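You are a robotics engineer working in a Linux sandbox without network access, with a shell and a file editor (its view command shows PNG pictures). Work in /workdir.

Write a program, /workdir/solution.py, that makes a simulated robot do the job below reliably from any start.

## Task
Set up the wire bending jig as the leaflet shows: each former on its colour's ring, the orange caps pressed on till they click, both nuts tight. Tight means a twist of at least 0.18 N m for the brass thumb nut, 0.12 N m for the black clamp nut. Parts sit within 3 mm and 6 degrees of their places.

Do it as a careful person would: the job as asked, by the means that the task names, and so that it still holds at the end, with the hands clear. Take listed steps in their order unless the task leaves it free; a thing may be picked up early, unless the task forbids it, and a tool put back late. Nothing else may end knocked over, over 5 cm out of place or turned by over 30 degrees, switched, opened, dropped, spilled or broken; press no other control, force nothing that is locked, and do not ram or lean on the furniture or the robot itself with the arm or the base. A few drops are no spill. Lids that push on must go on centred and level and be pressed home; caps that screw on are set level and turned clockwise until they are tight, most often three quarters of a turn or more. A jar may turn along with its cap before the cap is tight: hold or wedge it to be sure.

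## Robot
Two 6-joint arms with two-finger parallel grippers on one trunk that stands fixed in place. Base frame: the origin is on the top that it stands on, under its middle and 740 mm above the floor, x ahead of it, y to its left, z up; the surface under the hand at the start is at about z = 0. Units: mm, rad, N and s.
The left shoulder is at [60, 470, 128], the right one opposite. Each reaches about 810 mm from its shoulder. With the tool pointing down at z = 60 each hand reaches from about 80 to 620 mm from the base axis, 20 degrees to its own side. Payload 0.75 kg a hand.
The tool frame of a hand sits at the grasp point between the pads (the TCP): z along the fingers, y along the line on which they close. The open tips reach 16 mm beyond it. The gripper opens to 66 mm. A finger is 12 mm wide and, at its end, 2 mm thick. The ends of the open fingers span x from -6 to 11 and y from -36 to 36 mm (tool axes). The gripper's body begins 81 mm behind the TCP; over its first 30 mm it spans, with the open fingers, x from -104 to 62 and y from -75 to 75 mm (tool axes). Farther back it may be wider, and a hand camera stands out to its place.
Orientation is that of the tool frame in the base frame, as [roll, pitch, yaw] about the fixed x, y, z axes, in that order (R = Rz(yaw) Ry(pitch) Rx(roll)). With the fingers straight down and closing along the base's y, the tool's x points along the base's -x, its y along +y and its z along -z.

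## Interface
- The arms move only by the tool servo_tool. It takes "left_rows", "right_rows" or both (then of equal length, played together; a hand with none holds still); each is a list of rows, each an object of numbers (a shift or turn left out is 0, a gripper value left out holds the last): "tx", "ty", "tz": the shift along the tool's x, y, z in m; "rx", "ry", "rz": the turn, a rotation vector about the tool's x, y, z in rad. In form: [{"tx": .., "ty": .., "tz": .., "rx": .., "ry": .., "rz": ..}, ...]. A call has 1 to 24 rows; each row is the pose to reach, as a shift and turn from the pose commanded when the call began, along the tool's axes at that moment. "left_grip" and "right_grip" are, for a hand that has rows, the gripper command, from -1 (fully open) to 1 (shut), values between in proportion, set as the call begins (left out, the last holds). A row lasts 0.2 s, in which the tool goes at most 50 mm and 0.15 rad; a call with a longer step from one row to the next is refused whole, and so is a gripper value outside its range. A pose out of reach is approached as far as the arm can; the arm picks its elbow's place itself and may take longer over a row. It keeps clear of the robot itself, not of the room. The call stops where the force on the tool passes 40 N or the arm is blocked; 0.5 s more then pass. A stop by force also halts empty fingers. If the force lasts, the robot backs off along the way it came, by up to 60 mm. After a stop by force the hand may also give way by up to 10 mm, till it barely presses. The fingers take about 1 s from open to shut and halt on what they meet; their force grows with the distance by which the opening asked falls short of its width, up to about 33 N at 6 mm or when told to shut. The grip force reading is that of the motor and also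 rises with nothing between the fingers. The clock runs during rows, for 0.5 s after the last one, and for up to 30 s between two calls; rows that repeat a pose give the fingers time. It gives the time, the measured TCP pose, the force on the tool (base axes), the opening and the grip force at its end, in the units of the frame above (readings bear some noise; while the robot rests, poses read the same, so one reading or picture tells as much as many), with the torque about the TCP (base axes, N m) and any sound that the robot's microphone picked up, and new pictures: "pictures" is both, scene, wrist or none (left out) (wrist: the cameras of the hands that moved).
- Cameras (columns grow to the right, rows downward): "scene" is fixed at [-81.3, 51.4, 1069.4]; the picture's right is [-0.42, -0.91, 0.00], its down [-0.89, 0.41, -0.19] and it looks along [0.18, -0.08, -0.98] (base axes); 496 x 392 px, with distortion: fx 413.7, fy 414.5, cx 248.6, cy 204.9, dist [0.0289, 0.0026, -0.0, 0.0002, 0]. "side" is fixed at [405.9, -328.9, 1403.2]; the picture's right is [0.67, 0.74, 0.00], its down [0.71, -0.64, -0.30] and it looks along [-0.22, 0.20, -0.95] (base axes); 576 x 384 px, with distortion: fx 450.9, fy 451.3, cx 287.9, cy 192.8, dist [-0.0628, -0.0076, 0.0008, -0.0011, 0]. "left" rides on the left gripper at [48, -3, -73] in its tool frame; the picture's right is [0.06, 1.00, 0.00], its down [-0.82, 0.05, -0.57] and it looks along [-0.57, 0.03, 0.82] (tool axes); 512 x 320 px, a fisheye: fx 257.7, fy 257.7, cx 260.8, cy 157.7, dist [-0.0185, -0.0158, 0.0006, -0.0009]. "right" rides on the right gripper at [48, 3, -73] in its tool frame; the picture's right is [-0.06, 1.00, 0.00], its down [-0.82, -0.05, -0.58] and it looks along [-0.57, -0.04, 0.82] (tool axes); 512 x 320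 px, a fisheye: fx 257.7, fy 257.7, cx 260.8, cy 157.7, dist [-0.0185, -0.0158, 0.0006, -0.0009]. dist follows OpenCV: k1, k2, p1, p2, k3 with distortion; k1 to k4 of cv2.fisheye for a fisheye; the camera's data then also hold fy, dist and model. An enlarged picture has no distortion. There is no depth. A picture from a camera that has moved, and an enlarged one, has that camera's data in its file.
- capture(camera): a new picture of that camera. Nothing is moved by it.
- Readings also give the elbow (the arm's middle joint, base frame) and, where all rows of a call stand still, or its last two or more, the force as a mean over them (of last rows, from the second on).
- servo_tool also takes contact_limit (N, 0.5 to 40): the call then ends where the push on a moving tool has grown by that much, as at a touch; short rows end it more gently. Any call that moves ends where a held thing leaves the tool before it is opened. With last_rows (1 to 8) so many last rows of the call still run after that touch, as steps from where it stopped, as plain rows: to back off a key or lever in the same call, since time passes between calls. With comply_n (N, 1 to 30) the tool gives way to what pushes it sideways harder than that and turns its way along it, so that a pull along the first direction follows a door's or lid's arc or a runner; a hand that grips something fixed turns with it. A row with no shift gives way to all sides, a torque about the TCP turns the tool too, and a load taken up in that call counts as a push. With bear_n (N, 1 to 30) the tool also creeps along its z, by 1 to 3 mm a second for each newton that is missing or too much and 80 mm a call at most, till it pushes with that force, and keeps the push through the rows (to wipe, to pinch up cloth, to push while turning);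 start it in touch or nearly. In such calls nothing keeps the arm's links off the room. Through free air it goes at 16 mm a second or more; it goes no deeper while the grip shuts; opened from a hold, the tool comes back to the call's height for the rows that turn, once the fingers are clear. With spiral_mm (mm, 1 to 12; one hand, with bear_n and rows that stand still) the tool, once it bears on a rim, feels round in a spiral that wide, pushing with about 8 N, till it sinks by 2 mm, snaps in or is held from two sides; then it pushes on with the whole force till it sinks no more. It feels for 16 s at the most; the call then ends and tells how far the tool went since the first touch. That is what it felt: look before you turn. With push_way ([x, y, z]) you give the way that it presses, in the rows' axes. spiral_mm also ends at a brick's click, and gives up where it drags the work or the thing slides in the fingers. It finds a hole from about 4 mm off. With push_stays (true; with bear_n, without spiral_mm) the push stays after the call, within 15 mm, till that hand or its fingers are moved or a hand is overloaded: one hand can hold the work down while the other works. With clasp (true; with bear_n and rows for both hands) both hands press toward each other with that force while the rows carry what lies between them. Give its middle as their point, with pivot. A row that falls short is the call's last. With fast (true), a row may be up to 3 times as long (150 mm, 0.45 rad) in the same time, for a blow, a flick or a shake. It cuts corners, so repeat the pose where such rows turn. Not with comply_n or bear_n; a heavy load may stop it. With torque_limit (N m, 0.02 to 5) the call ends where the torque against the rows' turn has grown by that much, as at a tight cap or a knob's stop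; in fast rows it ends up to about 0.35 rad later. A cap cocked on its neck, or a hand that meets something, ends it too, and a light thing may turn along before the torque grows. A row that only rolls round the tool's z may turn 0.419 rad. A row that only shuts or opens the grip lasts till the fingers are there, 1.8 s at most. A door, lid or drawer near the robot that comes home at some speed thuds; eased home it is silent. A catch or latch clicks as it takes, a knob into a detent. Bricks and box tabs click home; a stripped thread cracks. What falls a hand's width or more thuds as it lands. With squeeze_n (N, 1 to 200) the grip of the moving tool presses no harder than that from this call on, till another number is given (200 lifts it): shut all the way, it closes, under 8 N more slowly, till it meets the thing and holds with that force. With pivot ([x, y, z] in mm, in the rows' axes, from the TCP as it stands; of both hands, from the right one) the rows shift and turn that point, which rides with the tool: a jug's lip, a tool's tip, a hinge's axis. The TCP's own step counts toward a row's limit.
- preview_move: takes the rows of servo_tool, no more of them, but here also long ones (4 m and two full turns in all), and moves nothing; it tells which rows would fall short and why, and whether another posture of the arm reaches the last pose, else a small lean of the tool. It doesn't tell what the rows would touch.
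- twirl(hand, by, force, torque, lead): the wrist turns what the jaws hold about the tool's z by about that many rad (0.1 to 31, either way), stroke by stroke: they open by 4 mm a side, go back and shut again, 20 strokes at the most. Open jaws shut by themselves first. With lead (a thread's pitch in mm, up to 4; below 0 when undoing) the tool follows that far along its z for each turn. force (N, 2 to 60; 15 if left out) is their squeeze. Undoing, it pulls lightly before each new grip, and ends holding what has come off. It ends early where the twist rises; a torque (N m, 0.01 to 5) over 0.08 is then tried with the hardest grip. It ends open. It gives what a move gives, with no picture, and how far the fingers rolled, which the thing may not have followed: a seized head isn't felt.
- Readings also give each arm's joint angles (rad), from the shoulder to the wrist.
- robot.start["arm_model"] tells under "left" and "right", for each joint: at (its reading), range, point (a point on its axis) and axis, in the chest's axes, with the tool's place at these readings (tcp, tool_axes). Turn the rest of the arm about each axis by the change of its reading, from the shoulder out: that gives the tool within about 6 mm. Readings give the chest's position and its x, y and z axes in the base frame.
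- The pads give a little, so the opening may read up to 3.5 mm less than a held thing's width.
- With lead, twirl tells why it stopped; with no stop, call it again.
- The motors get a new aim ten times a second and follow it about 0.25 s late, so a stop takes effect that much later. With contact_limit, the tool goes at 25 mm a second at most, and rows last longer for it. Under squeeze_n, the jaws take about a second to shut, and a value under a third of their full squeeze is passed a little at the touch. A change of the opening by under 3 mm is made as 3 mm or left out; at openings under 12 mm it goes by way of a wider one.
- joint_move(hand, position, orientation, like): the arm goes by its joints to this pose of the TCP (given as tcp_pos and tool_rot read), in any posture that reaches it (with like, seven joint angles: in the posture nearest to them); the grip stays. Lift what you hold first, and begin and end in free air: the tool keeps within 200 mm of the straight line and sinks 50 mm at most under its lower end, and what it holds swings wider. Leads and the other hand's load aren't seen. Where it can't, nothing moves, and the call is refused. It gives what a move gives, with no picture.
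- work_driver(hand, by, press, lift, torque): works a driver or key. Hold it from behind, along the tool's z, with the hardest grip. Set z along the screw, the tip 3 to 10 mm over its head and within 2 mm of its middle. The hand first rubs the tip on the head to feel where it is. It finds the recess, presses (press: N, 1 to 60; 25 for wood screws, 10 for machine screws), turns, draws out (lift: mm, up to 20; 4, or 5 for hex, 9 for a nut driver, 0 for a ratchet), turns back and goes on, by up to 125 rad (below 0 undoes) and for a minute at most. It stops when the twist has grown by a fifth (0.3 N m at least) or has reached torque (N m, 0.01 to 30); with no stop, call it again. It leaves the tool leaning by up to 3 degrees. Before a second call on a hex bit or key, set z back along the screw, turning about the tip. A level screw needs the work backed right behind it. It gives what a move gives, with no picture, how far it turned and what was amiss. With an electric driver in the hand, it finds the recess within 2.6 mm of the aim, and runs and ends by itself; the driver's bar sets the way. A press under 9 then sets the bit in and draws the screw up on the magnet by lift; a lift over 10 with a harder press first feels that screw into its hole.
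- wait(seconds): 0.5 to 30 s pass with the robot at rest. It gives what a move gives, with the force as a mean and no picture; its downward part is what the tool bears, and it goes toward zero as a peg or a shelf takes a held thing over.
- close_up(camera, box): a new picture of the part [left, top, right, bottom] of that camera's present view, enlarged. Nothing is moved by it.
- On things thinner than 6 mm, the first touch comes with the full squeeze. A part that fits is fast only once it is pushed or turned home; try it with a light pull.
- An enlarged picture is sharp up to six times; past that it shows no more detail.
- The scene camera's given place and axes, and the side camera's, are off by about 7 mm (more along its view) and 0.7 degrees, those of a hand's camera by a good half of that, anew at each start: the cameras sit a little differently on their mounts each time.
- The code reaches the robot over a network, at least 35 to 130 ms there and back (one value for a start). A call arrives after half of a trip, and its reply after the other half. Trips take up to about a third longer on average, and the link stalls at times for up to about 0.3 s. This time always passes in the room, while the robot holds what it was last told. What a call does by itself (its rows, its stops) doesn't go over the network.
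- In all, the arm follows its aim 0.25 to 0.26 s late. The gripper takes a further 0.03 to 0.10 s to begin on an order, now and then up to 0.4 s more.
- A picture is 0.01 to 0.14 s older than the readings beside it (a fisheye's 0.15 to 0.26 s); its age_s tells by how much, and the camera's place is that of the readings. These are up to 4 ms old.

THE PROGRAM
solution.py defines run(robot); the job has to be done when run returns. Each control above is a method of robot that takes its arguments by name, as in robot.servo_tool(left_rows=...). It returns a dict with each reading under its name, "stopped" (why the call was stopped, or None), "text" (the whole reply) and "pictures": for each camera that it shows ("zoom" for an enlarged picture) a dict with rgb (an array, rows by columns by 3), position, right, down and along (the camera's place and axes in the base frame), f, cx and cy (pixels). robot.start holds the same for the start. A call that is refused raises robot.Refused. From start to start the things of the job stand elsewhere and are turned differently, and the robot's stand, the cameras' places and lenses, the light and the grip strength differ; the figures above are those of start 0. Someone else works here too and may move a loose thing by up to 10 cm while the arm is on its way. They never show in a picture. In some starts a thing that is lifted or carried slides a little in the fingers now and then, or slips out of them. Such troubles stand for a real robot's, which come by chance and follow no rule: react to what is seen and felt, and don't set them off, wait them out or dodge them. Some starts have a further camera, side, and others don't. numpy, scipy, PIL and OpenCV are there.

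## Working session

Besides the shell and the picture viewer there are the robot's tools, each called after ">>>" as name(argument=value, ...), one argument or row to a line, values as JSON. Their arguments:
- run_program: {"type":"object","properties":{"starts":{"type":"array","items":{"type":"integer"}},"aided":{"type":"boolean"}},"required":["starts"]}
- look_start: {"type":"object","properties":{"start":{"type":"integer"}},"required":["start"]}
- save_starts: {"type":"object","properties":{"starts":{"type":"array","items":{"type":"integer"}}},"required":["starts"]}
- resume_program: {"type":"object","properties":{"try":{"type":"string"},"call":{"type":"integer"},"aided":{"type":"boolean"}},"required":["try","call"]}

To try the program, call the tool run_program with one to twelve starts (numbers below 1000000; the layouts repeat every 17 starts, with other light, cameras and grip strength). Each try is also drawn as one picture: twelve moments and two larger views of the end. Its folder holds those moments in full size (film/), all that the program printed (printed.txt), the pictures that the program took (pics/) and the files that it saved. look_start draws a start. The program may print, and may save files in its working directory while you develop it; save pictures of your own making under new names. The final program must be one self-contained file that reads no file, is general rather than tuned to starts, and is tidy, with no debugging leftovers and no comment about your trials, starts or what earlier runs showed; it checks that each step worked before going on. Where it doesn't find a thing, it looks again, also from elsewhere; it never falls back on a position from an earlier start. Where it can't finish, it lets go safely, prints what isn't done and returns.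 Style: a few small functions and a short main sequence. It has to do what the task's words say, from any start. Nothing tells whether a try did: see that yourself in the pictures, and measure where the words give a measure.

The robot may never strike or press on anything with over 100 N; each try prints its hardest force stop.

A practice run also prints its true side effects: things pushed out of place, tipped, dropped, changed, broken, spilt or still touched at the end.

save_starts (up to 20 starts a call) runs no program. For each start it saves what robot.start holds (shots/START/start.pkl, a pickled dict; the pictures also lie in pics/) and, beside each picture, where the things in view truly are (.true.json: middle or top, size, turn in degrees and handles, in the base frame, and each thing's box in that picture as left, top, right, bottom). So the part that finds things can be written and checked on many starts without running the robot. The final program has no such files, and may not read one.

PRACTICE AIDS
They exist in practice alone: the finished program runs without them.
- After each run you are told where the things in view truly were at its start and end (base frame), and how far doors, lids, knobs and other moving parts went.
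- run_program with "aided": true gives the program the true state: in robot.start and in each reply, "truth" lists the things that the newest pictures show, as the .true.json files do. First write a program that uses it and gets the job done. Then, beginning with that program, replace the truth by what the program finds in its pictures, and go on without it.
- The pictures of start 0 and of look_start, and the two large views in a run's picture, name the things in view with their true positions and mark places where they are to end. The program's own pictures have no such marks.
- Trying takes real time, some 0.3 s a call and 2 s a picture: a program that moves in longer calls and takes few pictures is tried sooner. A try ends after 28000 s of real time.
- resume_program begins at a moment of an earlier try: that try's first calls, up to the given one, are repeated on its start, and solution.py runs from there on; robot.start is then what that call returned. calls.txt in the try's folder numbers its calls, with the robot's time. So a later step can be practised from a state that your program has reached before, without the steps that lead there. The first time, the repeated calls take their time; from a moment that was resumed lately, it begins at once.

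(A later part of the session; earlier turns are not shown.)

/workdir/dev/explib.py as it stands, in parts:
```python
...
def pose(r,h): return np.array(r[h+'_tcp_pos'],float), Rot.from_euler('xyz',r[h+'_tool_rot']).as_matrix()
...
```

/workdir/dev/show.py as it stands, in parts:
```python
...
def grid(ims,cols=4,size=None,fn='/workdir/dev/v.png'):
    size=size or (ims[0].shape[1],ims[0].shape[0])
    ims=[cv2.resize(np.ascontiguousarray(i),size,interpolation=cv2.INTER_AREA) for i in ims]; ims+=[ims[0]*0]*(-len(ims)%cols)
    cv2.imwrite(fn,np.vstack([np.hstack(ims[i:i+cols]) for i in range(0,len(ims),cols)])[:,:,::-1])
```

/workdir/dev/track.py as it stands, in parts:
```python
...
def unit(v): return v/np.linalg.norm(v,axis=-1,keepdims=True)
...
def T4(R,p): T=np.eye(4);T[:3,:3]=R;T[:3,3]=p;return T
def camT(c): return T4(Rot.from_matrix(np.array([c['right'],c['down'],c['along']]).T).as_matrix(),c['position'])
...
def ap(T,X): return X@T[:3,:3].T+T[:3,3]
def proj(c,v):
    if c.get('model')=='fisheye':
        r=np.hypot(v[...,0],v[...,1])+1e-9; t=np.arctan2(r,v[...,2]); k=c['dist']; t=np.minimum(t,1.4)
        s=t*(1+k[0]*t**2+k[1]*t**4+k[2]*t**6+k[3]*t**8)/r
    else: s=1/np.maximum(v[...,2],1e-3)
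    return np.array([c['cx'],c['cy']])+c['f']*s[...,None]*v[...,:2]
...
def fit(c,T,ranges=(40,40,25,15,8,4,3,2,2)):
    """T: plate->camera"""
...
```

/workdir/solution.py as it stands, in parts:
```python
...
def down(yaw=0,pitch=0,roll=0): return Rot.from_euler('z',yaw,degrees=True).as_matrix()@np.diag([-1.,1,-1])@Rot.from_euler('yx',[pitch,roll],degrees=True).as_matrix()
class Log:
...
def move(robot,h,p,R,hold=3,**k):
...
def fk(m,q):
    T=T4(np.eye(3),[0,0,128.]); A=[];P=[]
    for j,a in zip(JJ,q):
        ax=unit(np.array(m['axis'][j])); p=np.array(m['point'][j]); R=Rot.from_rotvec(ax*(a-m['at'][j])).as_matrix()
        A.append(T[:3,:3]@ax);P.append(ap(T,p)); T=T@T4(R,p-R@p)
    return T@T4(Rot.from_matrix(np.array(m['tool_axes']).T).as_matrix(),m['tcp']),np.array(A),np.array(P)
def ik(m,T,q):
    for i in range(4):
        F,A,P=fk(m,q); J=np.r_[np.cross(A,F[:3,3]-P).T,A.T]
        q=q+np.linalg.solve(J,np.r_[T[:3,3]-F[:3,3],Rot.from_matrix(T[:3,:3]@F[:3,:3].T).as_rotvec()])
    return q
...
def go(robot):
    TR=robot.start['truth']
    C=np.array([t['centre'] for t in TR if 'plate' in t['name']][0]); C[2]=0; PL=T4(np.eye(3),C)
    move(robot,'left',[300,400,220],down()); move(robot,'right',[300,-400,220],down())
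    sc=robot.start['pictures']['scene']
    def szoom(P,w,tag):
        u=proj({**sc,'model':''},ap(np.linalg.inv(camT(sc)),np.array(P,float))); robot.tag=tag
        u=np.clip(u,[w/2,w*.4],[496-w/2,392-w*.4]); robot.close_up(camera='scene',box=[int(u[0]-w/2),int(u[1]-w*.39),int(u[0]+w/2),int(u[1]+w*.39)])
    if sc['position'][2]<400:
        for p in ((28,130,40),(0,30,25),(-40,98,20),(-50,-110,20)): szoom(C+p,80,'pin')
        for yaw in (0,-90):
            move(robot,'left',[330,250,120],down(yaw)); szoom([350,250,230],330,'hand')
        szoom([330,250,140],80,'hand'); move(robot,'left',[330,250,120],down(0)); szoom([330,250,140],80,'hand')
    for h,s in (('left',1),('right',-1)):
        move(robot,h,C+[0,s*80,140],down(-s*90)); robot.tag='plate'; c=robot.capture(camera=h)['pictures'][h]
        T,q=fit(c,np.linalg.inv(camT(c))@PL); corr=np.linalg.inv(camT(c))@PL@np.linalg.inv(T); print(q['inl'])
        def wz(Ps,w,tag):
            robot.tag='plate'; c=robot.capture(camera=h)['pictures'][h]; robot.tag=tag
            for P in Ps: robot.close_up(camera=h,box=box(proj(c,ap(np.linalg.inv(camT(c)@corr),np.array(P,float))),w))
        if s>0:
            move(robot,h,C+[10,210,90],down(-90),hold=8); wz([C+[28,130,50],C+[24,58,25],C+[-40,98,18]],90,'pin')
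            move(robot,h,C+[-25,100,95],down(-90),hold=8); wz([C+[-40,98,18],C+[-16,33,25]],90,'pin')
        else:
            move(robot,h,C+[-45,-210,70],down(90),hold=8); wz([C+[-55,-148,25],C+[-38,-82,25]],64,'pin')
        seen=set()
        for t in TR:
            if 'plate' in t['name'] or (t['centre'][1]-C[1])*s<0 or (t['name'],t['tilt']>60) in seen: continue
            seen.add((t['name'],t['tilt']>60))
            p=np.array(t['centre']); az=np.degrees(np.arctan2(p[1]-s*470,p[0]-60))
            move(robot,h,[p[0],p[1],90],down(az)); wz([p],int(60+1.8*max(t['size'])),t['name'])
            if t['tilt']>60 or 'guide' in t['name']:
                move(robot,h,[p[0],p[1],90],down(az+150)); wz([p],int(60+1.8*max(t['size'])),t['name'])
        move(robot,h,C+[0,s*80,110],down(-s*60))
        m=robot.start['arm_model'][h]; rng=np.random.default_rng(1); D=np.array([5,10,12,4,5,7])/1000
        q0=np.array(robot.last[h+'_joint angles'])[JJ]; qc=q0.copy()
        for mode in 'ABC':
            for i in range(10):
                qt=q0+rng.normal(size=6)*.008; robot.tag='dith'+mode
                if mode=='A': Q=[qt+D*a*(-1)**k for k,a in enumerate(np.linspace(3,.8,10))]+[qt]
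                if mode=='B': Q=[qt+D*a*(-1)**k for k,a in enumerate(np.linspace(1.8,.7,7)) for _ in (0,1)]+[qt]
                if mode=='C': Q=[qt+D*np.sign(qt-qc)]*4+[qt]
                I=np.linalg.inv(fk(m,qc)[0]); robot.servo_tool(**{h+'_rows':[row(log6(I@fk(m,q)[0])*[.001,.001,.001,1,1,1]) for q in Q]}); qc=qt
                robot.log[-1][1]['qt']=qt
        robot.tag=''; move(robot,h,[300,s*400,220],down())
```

View /workdir/dev/v.png

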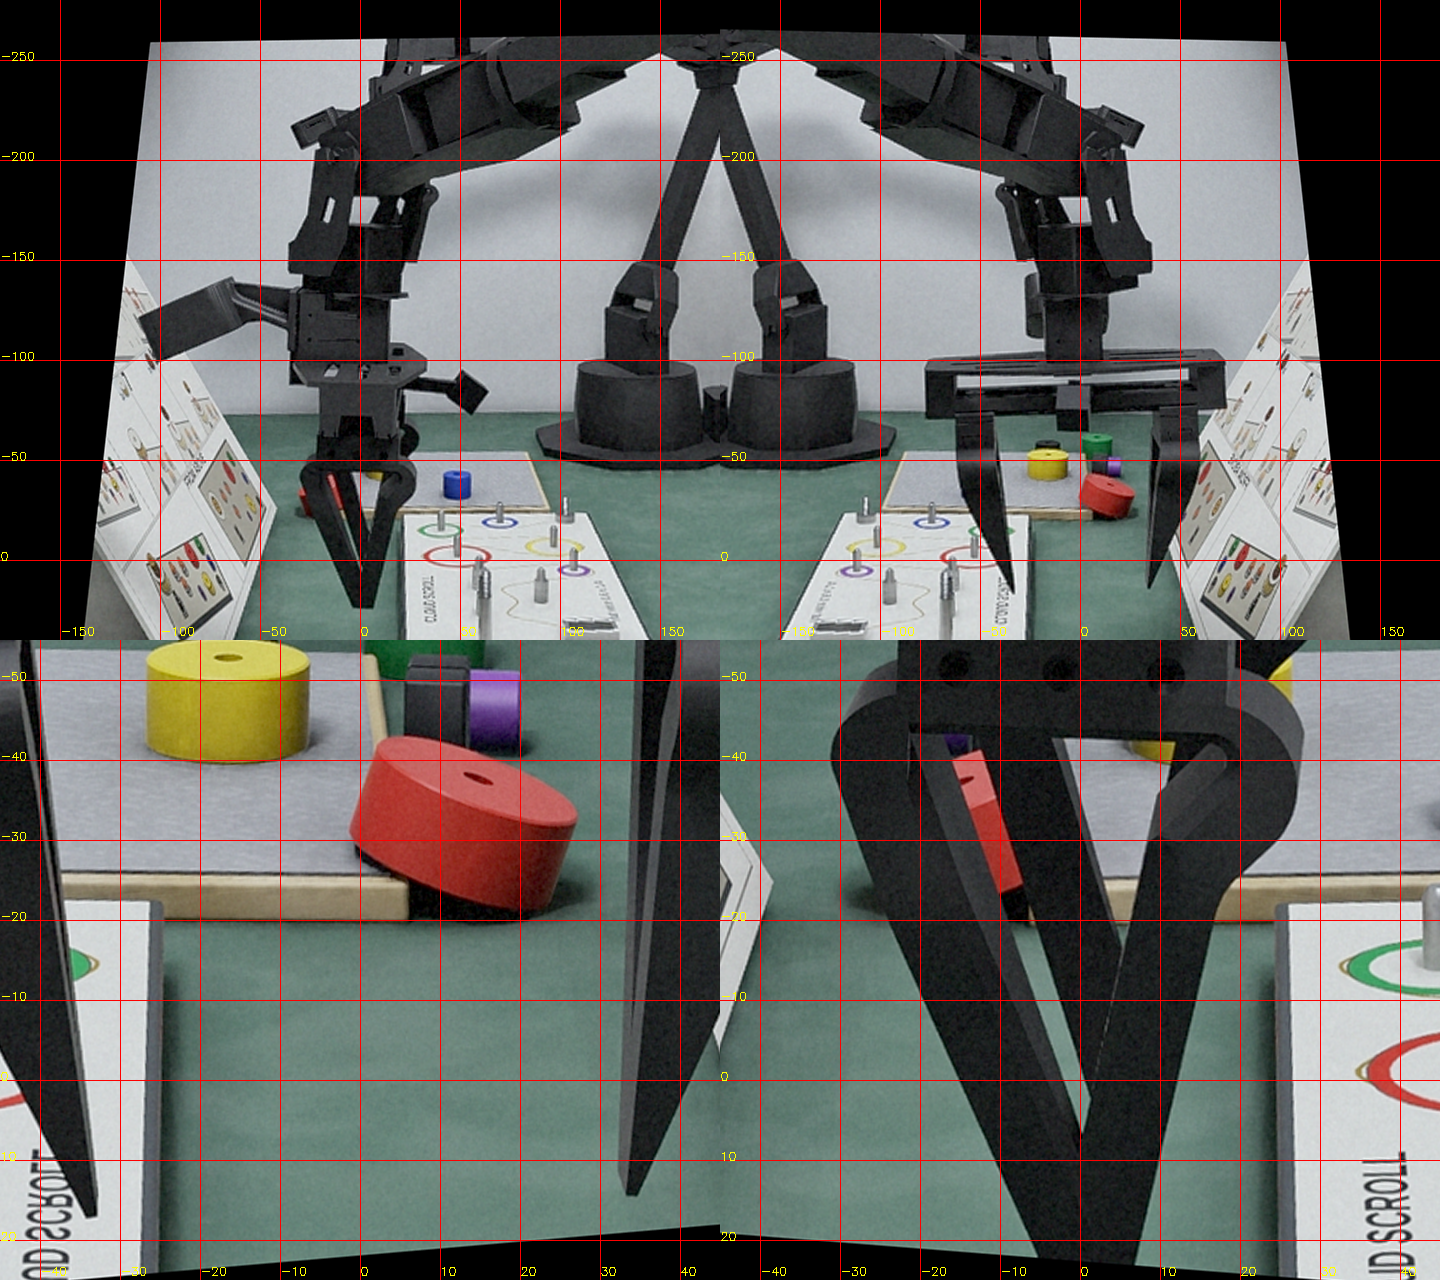

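```bash
cd /workdir/dev
python3 - <<'E'
import pickle; from track import *; from show import grid
ims=[]
for st in (5,4):
  L=pickle.load(open(f'../runs/005_start{st}/log.pkl','rb'))
  ims+=[r['pictures']['zoom']['rgb'] for n,k,r,t in L if n=='close_up' and t!='hand' and (st==5 or 'cap' in t or 'nut' in t)]
print(len(ims)); grid(ims[:20],5,(400,400))
E
```

```text
20
```

View /workdir/dev/v.png

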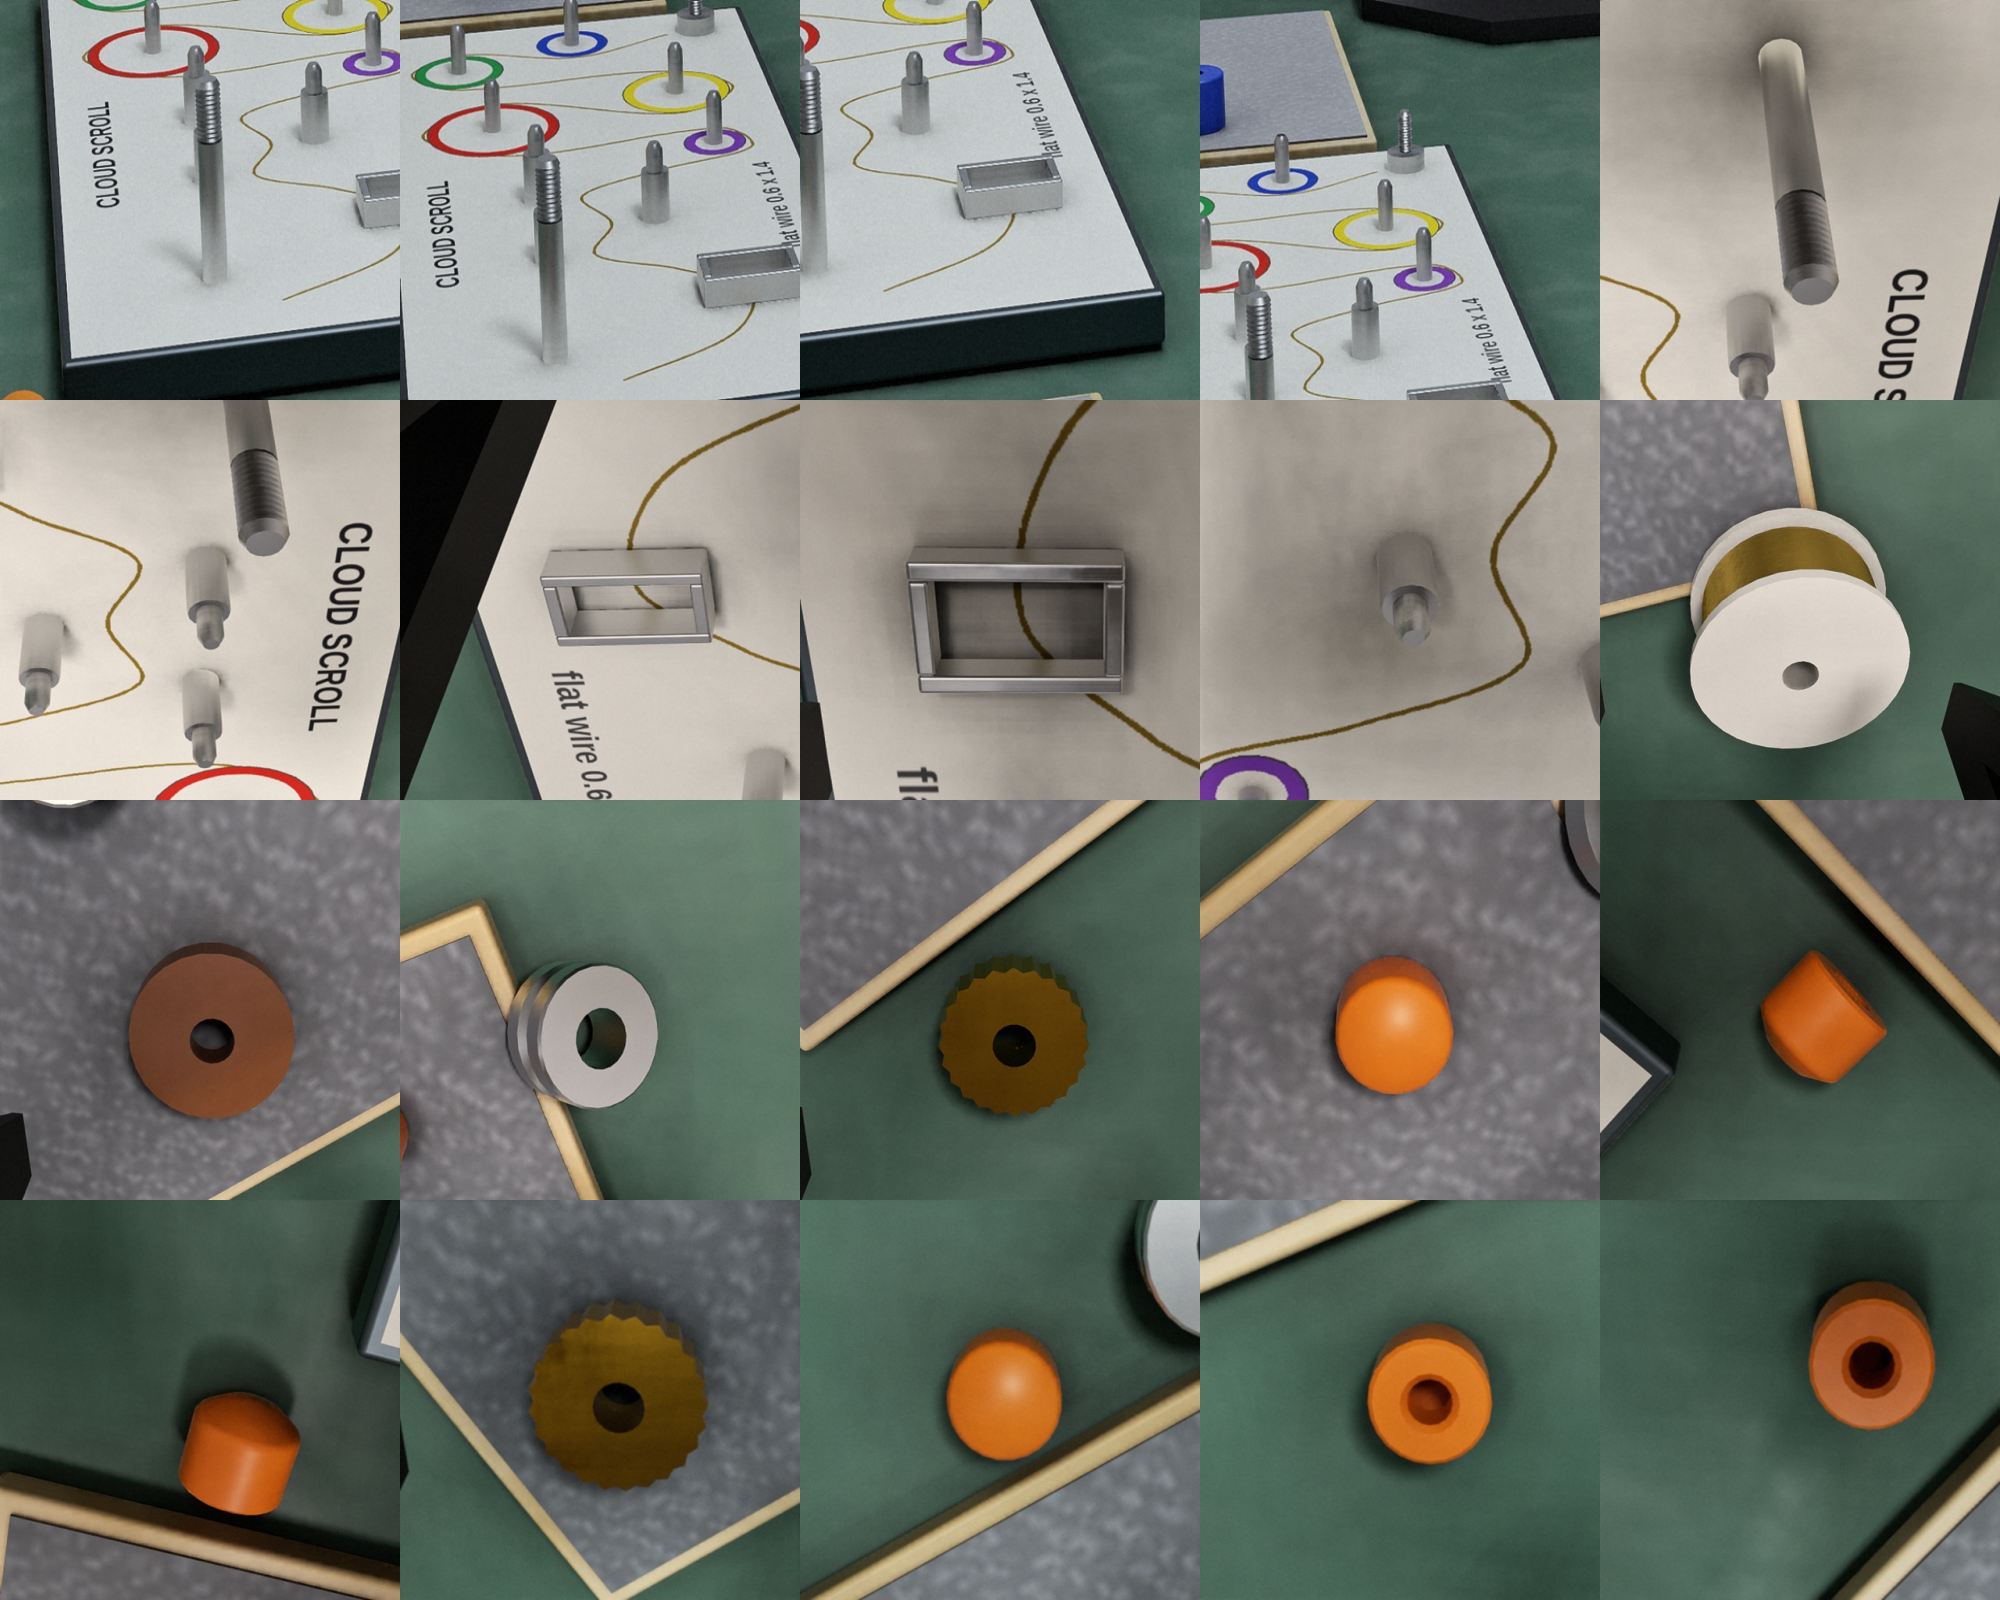

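```bash
cd /workdir; python3 - <<'E'
s=open('solution.py').read()
s=s.replace("if sc['position'][2]<400:","if 0:")
s=s.replace("for h,s in (('left',1),('right',-1)):","for h,s in (('right',-1),):")
s=s.replace("""                move(robot,h,[p[0],p[1],90],down(az+150)); wz([p],int(60+1.8*max(t['size'])),t['name'])""",
"""                for dx,dy,ya in ((20,0,150),(0,20,75),(0,-20,-75),(20,0,-150)):
                    move(robot,h,[p[0],p[1],110],down(az+ya/2)); move(robot,h,[p[0]-25*np.cos(np.radians(az+ya)),p[1]-25*np.sin(np.radians(az+ya)),75],down(az+ya)); wz([p],int(60+1.8*max(t['size'])),t['name'])
                move(robot,h,[p[0],p[1],110],down(az))""")
s=s.replace("if 'plate' in t['name'] or","if not any(w in t['name'] for w in ('purple','guide','red')) or")
s=s.replace("        move(robot,h,C+[0,s*80,110],down(-s*60))","        move(robot,h,C+[30,-330,170],down(0,15)); wz([C+[60,-330,0]],320,'survey'); wz([C+[0,-400,0],C+[120,-400,0],C+[0,-260,0],C+[120,-260,0]],180,'survey')\n        move(robot,h,C+[0,s*80,110],down(-s*60))")
s=s.replace("Q=[qt+D*a*(-1)**k for k,a in enumerate(np.linspace(3,.8,10))]+[qt]","Q=[qt+D*np.array([1,1,-1,1,1,1])*a*(-1)**k for k,a in enumerate(np.linspace(2,.8,8))]+[qt]")
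s=s.replace("Q=[qt+D*a*(-1)**k for k,a in enumerate(np.linspace(1.8,.7,7)) for _ in (0,1)]+[qt]","qt=q0+rng.choice([-1,1],6)*rng.uniform(.01,.03,6); Q=[(qt+qc)/2]+[qt]*4")
s=s.replace("for i in range(10):\n                qt","for i in range(16):\n                qt")
open('solution.py','w').write(s)
E
```

```text
(no output)
```

>>> run_program(
  starts=[5,9],
  aided=true,
)

```text
start 5: the program ran to its end; ended at 179 s after 109 calls; force stops 0; side effects: none; picture: runs/006_start5/film.png
truly, at the start (base frame, mm): wire jig plate middle [230.0, -5.0, 35.0], turned -90.0 degrees; gold wire spool middle [373.0, 392.0, 22.0], turned 89.0 degrees; brown brake disc middle [320.0, 297.0, 15.0], turned -90.0 degrees; steel roller middle [207.0, 415.0, 13.0], turned 89.0 degrees; steel roller middle [262.0, 305.0, 17.0], turned -90.0 degrees; steel roller middle [265.0, 400.0, 17.0], turned 90.0 degrees; red former middle [372.0, -235.0, 17.0], turned -116.0 degrees; yellow former middle [322.0, -323.0, 20.0], turned -90.0 degrees; green former middle [373.0, -437.0, 10.0], turned 21.0 degrees; blue former middle [258.0, -250.0, 20.0], turned -90.0 degrees; purple former middle [382.0, -359.0, 9.0], turned 95.0 degrees; slotted wire guide middle [370.0, -308.0, 16.0], turned 6.0 degrees; brass thumb nut middle [381.0, 243.0, 8.0], turned -169.0 degrees; orange axle cap middle [210.0, 365.0, 18.0], turned -90.0 degrees; orange axle cap middle [320.0, 188.0, 9.0], turned -4.0 degrees; orange axle cap middle [210.0, 245.0, 18.0], turned -90.0 degrees
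truly, at the end (base frame, mm): wire jig plate middle [230.0, -5.0, 35.0], turned -90.0 degrees; gold wire spool middle [373.0, 392.0, 22.0], turned 89.0 degrees; brown brake disc middle [320.0, 297.0, 15.0], turned -90.0 degrees; steel roller middle [207.0, 415.0, 13.0], turned 89.0 degrees; steel roller middle [262.0, 305.0, 17.0], turned -90.0 degrees; steel roller middle [265.0, 400.0, 17.0], turned 90.0 degrees; red former middle [372.0, -235.0, 17.0], turned -116.0 degrees; yellow former middle [322.0, -323.0, 20.0], turned -90.0 degrees; green former middle [373.0, -437.0, 10.0], turned 21.0 degrees; blue former middle [258.0, -250.0, 20.0], turned -90.0 degrees; purple former middle [413.0, -442.0, 9.0], turned 88.0 degrees; slotted wire guide middle [370.0, -308.0, 16.0], turned 6.0 degrees; brass thumb nut middle [381.0, 243.0, 8.0], turned -169.0 degrees; orange axle cap middle [210.0, 365.0, 18.0], turned -90.0 degrees; orange axle cap middle [320.0, 188.0, 9.0], turned -4.0 degrees; orange axle cap middle [210.0, 245.0, 18.0], turned -90.0 degrees
0.8767361111111112
real 125.5114848613739

start 9: the program ran to its end; ended at 173 s after 109 calls; force stops 0; side effects: none; picture: runs/006_start9/film.png
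truly, at the start (base frame, mm): wire jig plate middle [230.0, -105.0, 35.0], turned -90.0 degrees; gold wire spool middle [318.0, 263.0, 25.0], turned -90.0 degrees; brown brake disc middle [377.0, 97.0, 5.0], turned -159.0 degrees; steel roller middle [262.0, 265.0, 17.0], turned -90.0 degrees; steel roller middle [337.0, 320.0, 7.0], turned 14.0 degrees; steel roller middle [328.0, 161.0, 17.0], turned -2.0 degrees; red former middle [317.0, -351.0, 20.0], turned -86.0 degrees; yellow former middle [327.0, -475.0, 20.0], turned -69.0 degrees; green former middle [308.0, -532.0, 10.0], turned -158.0 degrees; blue former middle [255.0, -352.0, 20.0], turned -86.0 degrees; purple former middle [385.0, -345.0, 9.0], turned 90.0 degrees; slotted wire guide middle [185.0, -559.0, 7.0], turned -21.0 degrees; brass thumb nut middle [229.0, 317.0, 10.0], turned 172.0 degrees; orange axle cap middle [137.0, 305.0, 9.0], turned 81.0 degrees; orange axle cap middle [379.0, 144.0, 8.0], turned -1.0 degrees; orange axle cap middle [381.0, 182.0, 8.0], turned 126.0 degrees
truly, at the end (base frame, mm): wire jig plate middle [230.0, -105.0, 35.0], turned -90.0 degrees; gold wire spool middle [318.0, 263.0, 25.0], turned -90.0 degrees; brown brake disc middle [377.0, 97.0, 5.0], turned -159.0 degrees; steel roller middle [262.0, 265.0, 17.0], turned -90.0 degrees; steel roller middle [337.0, 320.0, 7.0], turned 14.0 degrees; steel roller middle [328.0, 161.0, 17.0], turned -2.0 degrees; red former middle [317.0, -351.0, 20.0], turned -86.0 degrees; yellow former middle [327.0, -475.0, 20.0], turned -69.0 degrees; green former middle [308.0, -532.0, 10.0], turned -158.0 degrees; blue former middle [255.0, -352.0, 20.0], turned -86.0 degrees; purple former middle [385.0, -345.0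, 9.0], turned 90.0 degrees; slotted wire guide middle [185.0, -559.0, 7.0], turned -21.0 degrees; brass thumb nut middle [229.0, 317.0, 10.0], turned 172.0 degrees; orange axle cap middle [137.0, 305.0, 9.0], turned 81.0 degrees; orange axle cap middle [379.0, 144.0, 8.0], turned -1.0 degrees; orange axle cap middle [381.0, 182.0, 8.0], turned 126.0 degrees
0.8666666666666667
real 121.71155381202698
```

```bash
cd /workdir/dev; python3 - <<'E'
import pickle; from an2 import *; from show import grid; from explib import pose
ims=[]
for st in (5,9):
  L=pickle.load(open(f'../runs/006_start{st}/log.pkl','rb'))
  ims+=[(255*(r['pictures']['zoom']['rgb']/255.)**.75).astype('uint8') for n,k,r,t in L if n=='close_up' and (st==5 or 'gui' in t or 'pur' in t)]
  m=L[0][2]['arm_model']['right']; h='right'
  S=[(t,k['qt'],ik(m,T4(*pose(r,h)[::-1]),k['qt'])) for n,k,r,t in L if t.startswith('dith')]
  qt=np.array([s[1] for s in S]); q=np.array([s[2] for s in S]); T=np.array([s[0] for s in S]); dq=np.diff(q,axis=0,prepend=q[:1])
  for mode in 'ABC':
    i=T=='dith'+mode; e=(qt-q)[i]; P=np.array([fk(m,a)[0][:3,3]-fk(m,b)[0][:3,3] for a,b in zip(qt[i],q[i])])
    print(st,mode,'mean',e.mean(0)*1000,'sd',e[1:].std(0)*1000,'mm',P[1:].std(0),'by dir',np.array([(e[dq[i,j]>.003,j].mean()-e[dq[i,j]<-.003,j].mean())/2 for j in range(6)])*1000)
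print(len(ims)); grid(ims,7,(290,290))
E
```

```text
5 A mean [ -5.83 -14.61   6.75   1.91   2.55   2.91] sd [2.64 3.22 1.75 1.86 2.56 2.19] mm [1.11 0.6  1.37] by dir [ 2.1   3.06 -0.2  -0.17 -0.29 -0.52]
5 B mean [ -7.65 -17.34   9.93   1.91   1.71   2.9 ] sd [4.92 7.12 6.43 2.9  2.54 5.16] mm [1.91 2.12 3.29] by dir [5.52 9.06 6.02 1.33 0.42 3.65]
5 C mean [ -4.93 -14.16   3.83   1.69   4.71   4.95] sd [2.82 2.74 5.18 1.87 3.36 3.27] mm [1.1  1.51 1.54] by dir [ 0.89  1.18 -4.96 -1.19 -2.15 -2.36]
9 A mean [-3.55 -3.45  2.79  0.79  0.22  4.57] sd [1.96 2.37 1.49 1.73 2.05 2.56] mm [0.61 0.46 0.59] by dir [ 1.54  1.13 -0.7  -0.11 -0.83 -0.37]
9 B mean [-3.38 -4.46  3.89  0.72 -2.11  6.04] sd [5.21 6.98 6.45 2.99 3.26 6.07] mm [1.33 2.25 2.62] by dir [5.14 8.7  6.37 1.77 2.16 4.59]
9 C mean [-4.23 -3.34  3.24  1.32 -2.23  4.5 ] sd [2.66 3.2  4.46 1.55 3.5  3.56] mm [1.05 1.52 1.52] by dir [-0.69 -2.37 -4.02 -0.02 -1.2  -3.35]
28
```

View /workdir/dev/v.png

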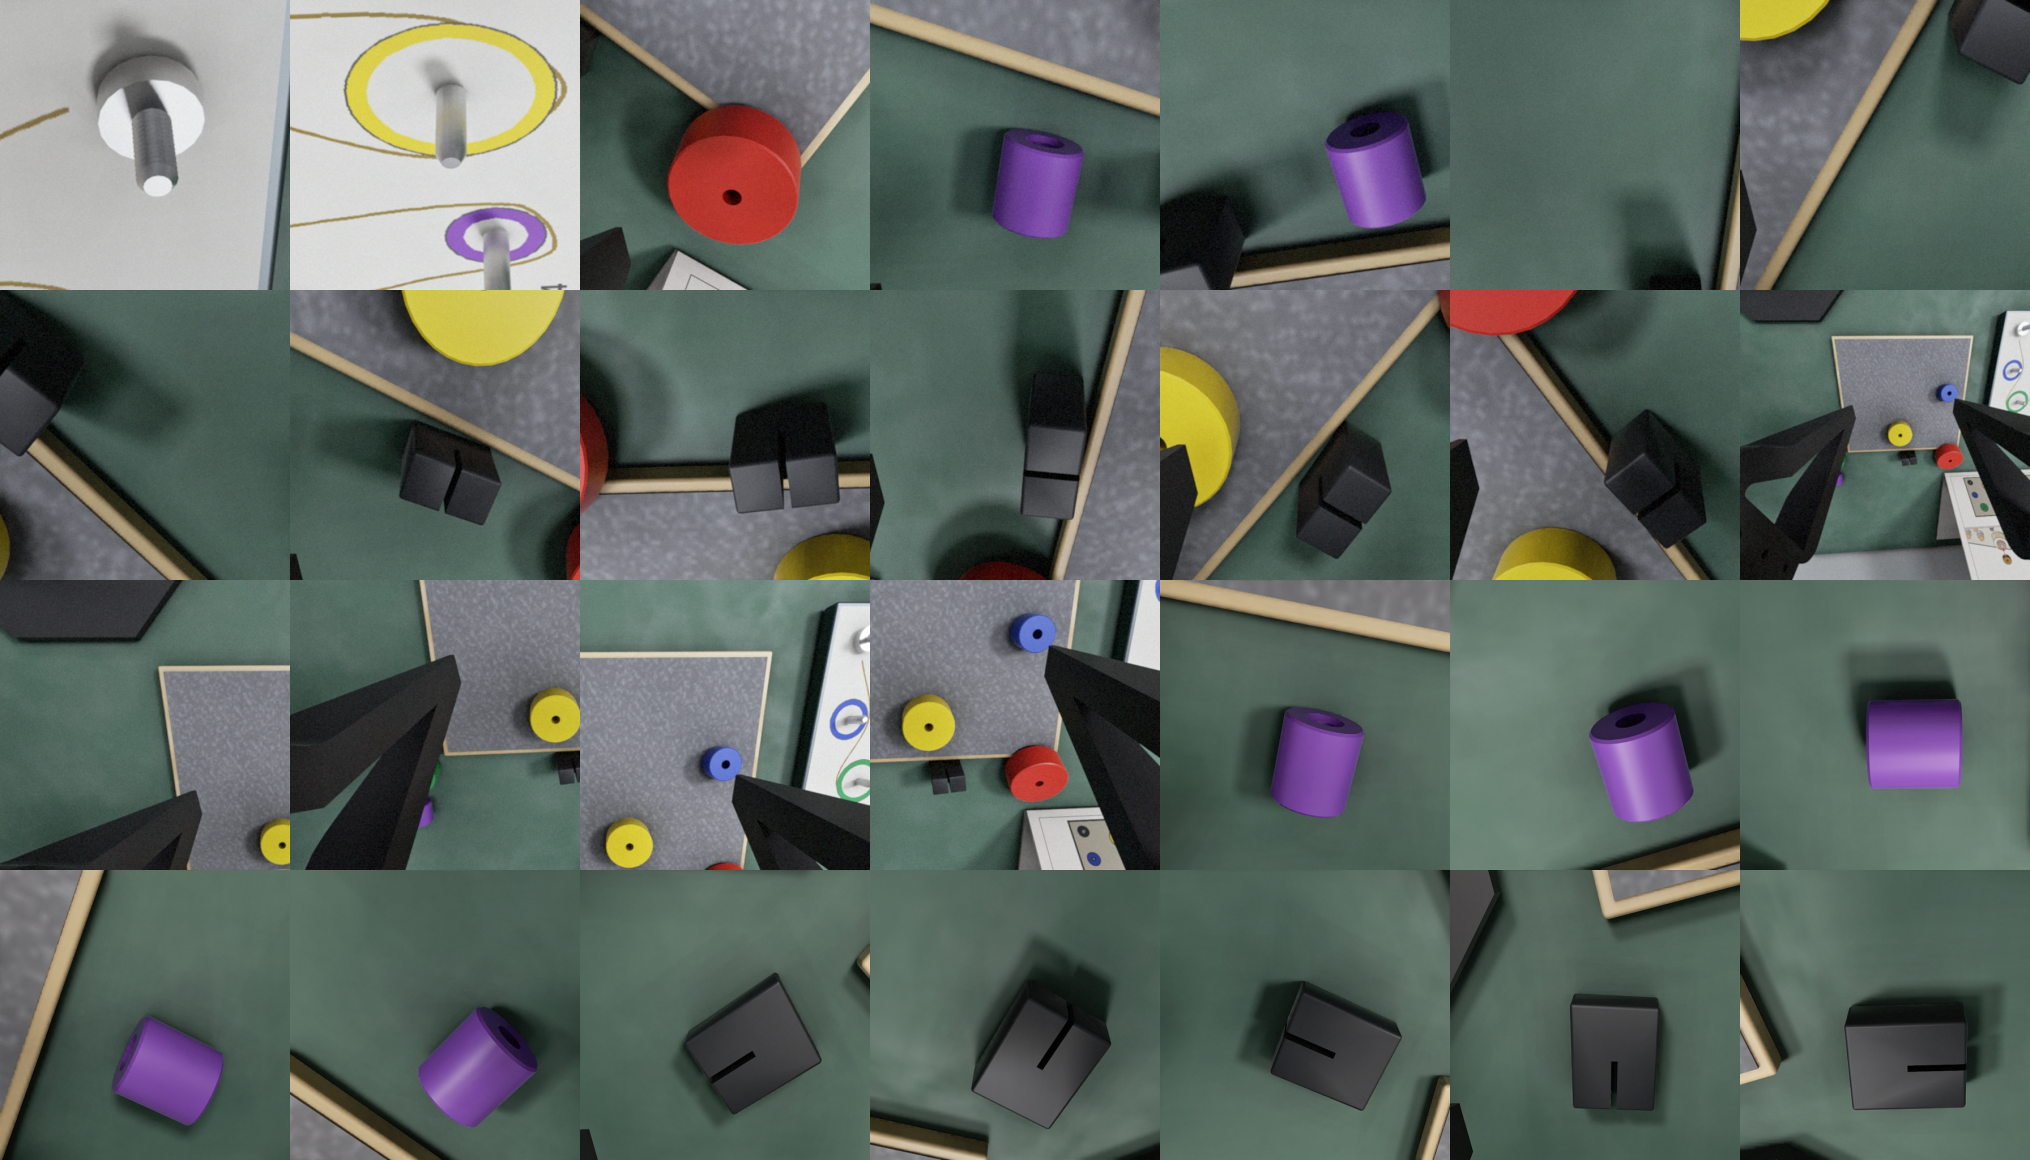

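```bash
cd /workdir/dev
python3 - <<'E'
import pickle; from track import *; from show import grid
L1=pickle.load(open('../runs/005_start5/log.pkl','rb')); L2=pickle.load(open('../runs/006_start5/log.pkl','rb')); PL=T4(np.eye(3),[230,-5,0]); V=[]
for L in (L1,L2):
  corr=np.eye(4); last=None
  for n,k,r,t in L:
    if t=='plate' and n=='capture':
        c=list(r['pictures'].values())[0]
        if last is None: corr=np.linalg.inv(camT(c))@PL@np.linalg.inv(fit(c,np.linalg.inv(camT(c))@PL)[0])
        last=c
    if t=='pin' and n=='close_up' and k['camera']!='scene':
        T,q=fit(last,np.linalg.inv(camT(last)@corr)@PL,(8,4,3,2,2)); z=r['pictures']['zoom']; V.append((z,np.linalg.inv(camT(z))@camT(last)@T))
ims=[]
def show(i,P,ex,ey,S,st):
    z,T=V[i]; a,b=np.meshgrid((np.arange(480)-240)/S,(300-np.arange(600))/S); P=np.array(P,float)
    if ex is None: ex=unit(np.cross(np.linalg.inv(T)[:3,3]-P,[0,0,1]))
    U=proj(z,ap(T,P+a[...,None]*ex+b[...,None]*np.array(ey))).astype('f'); im=cv2.remap(z['rgb'],U[...,0],U[...,1],2)
    for v in range(-60,60,st):
        x=int(240+v*S); y=int(300-v*S); im[::6,max(0,min(x,479))]=(255,0,0); im[max(0,min(y,599)),::6]=(255,0,0); cv2.putText(im,str(v),(x,595),0,.35,(0,0,255)); cv2.putText(im,str(int(v+P@ey)),(0,y),0,.4,(0,0,255))
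    ims.append(im)
Z=[0,0,1]
show(0,[28,130,58],None,Z,16,2); show(1,[24,58,26],None,Z,16,2); show(5,[-55,-148,26],None,Z,16,2); show(6,[-38,-82,26],None,Z,16,2)
show(3,[-40,98,24],np.array([0,1,0]),[1,0,0],14,2); show(2,[-40,98,24],np.array([0,1,0]),[1,0,0],14,2); show(4,[-16,33,14],np.array([0,1,0]),[1,0,0],14,2); show(5,[-55,-148,14],np.array([0,1,0]),[1,0,0],14,2)
grid(ims,4)
E
```

```text
(no output)
```

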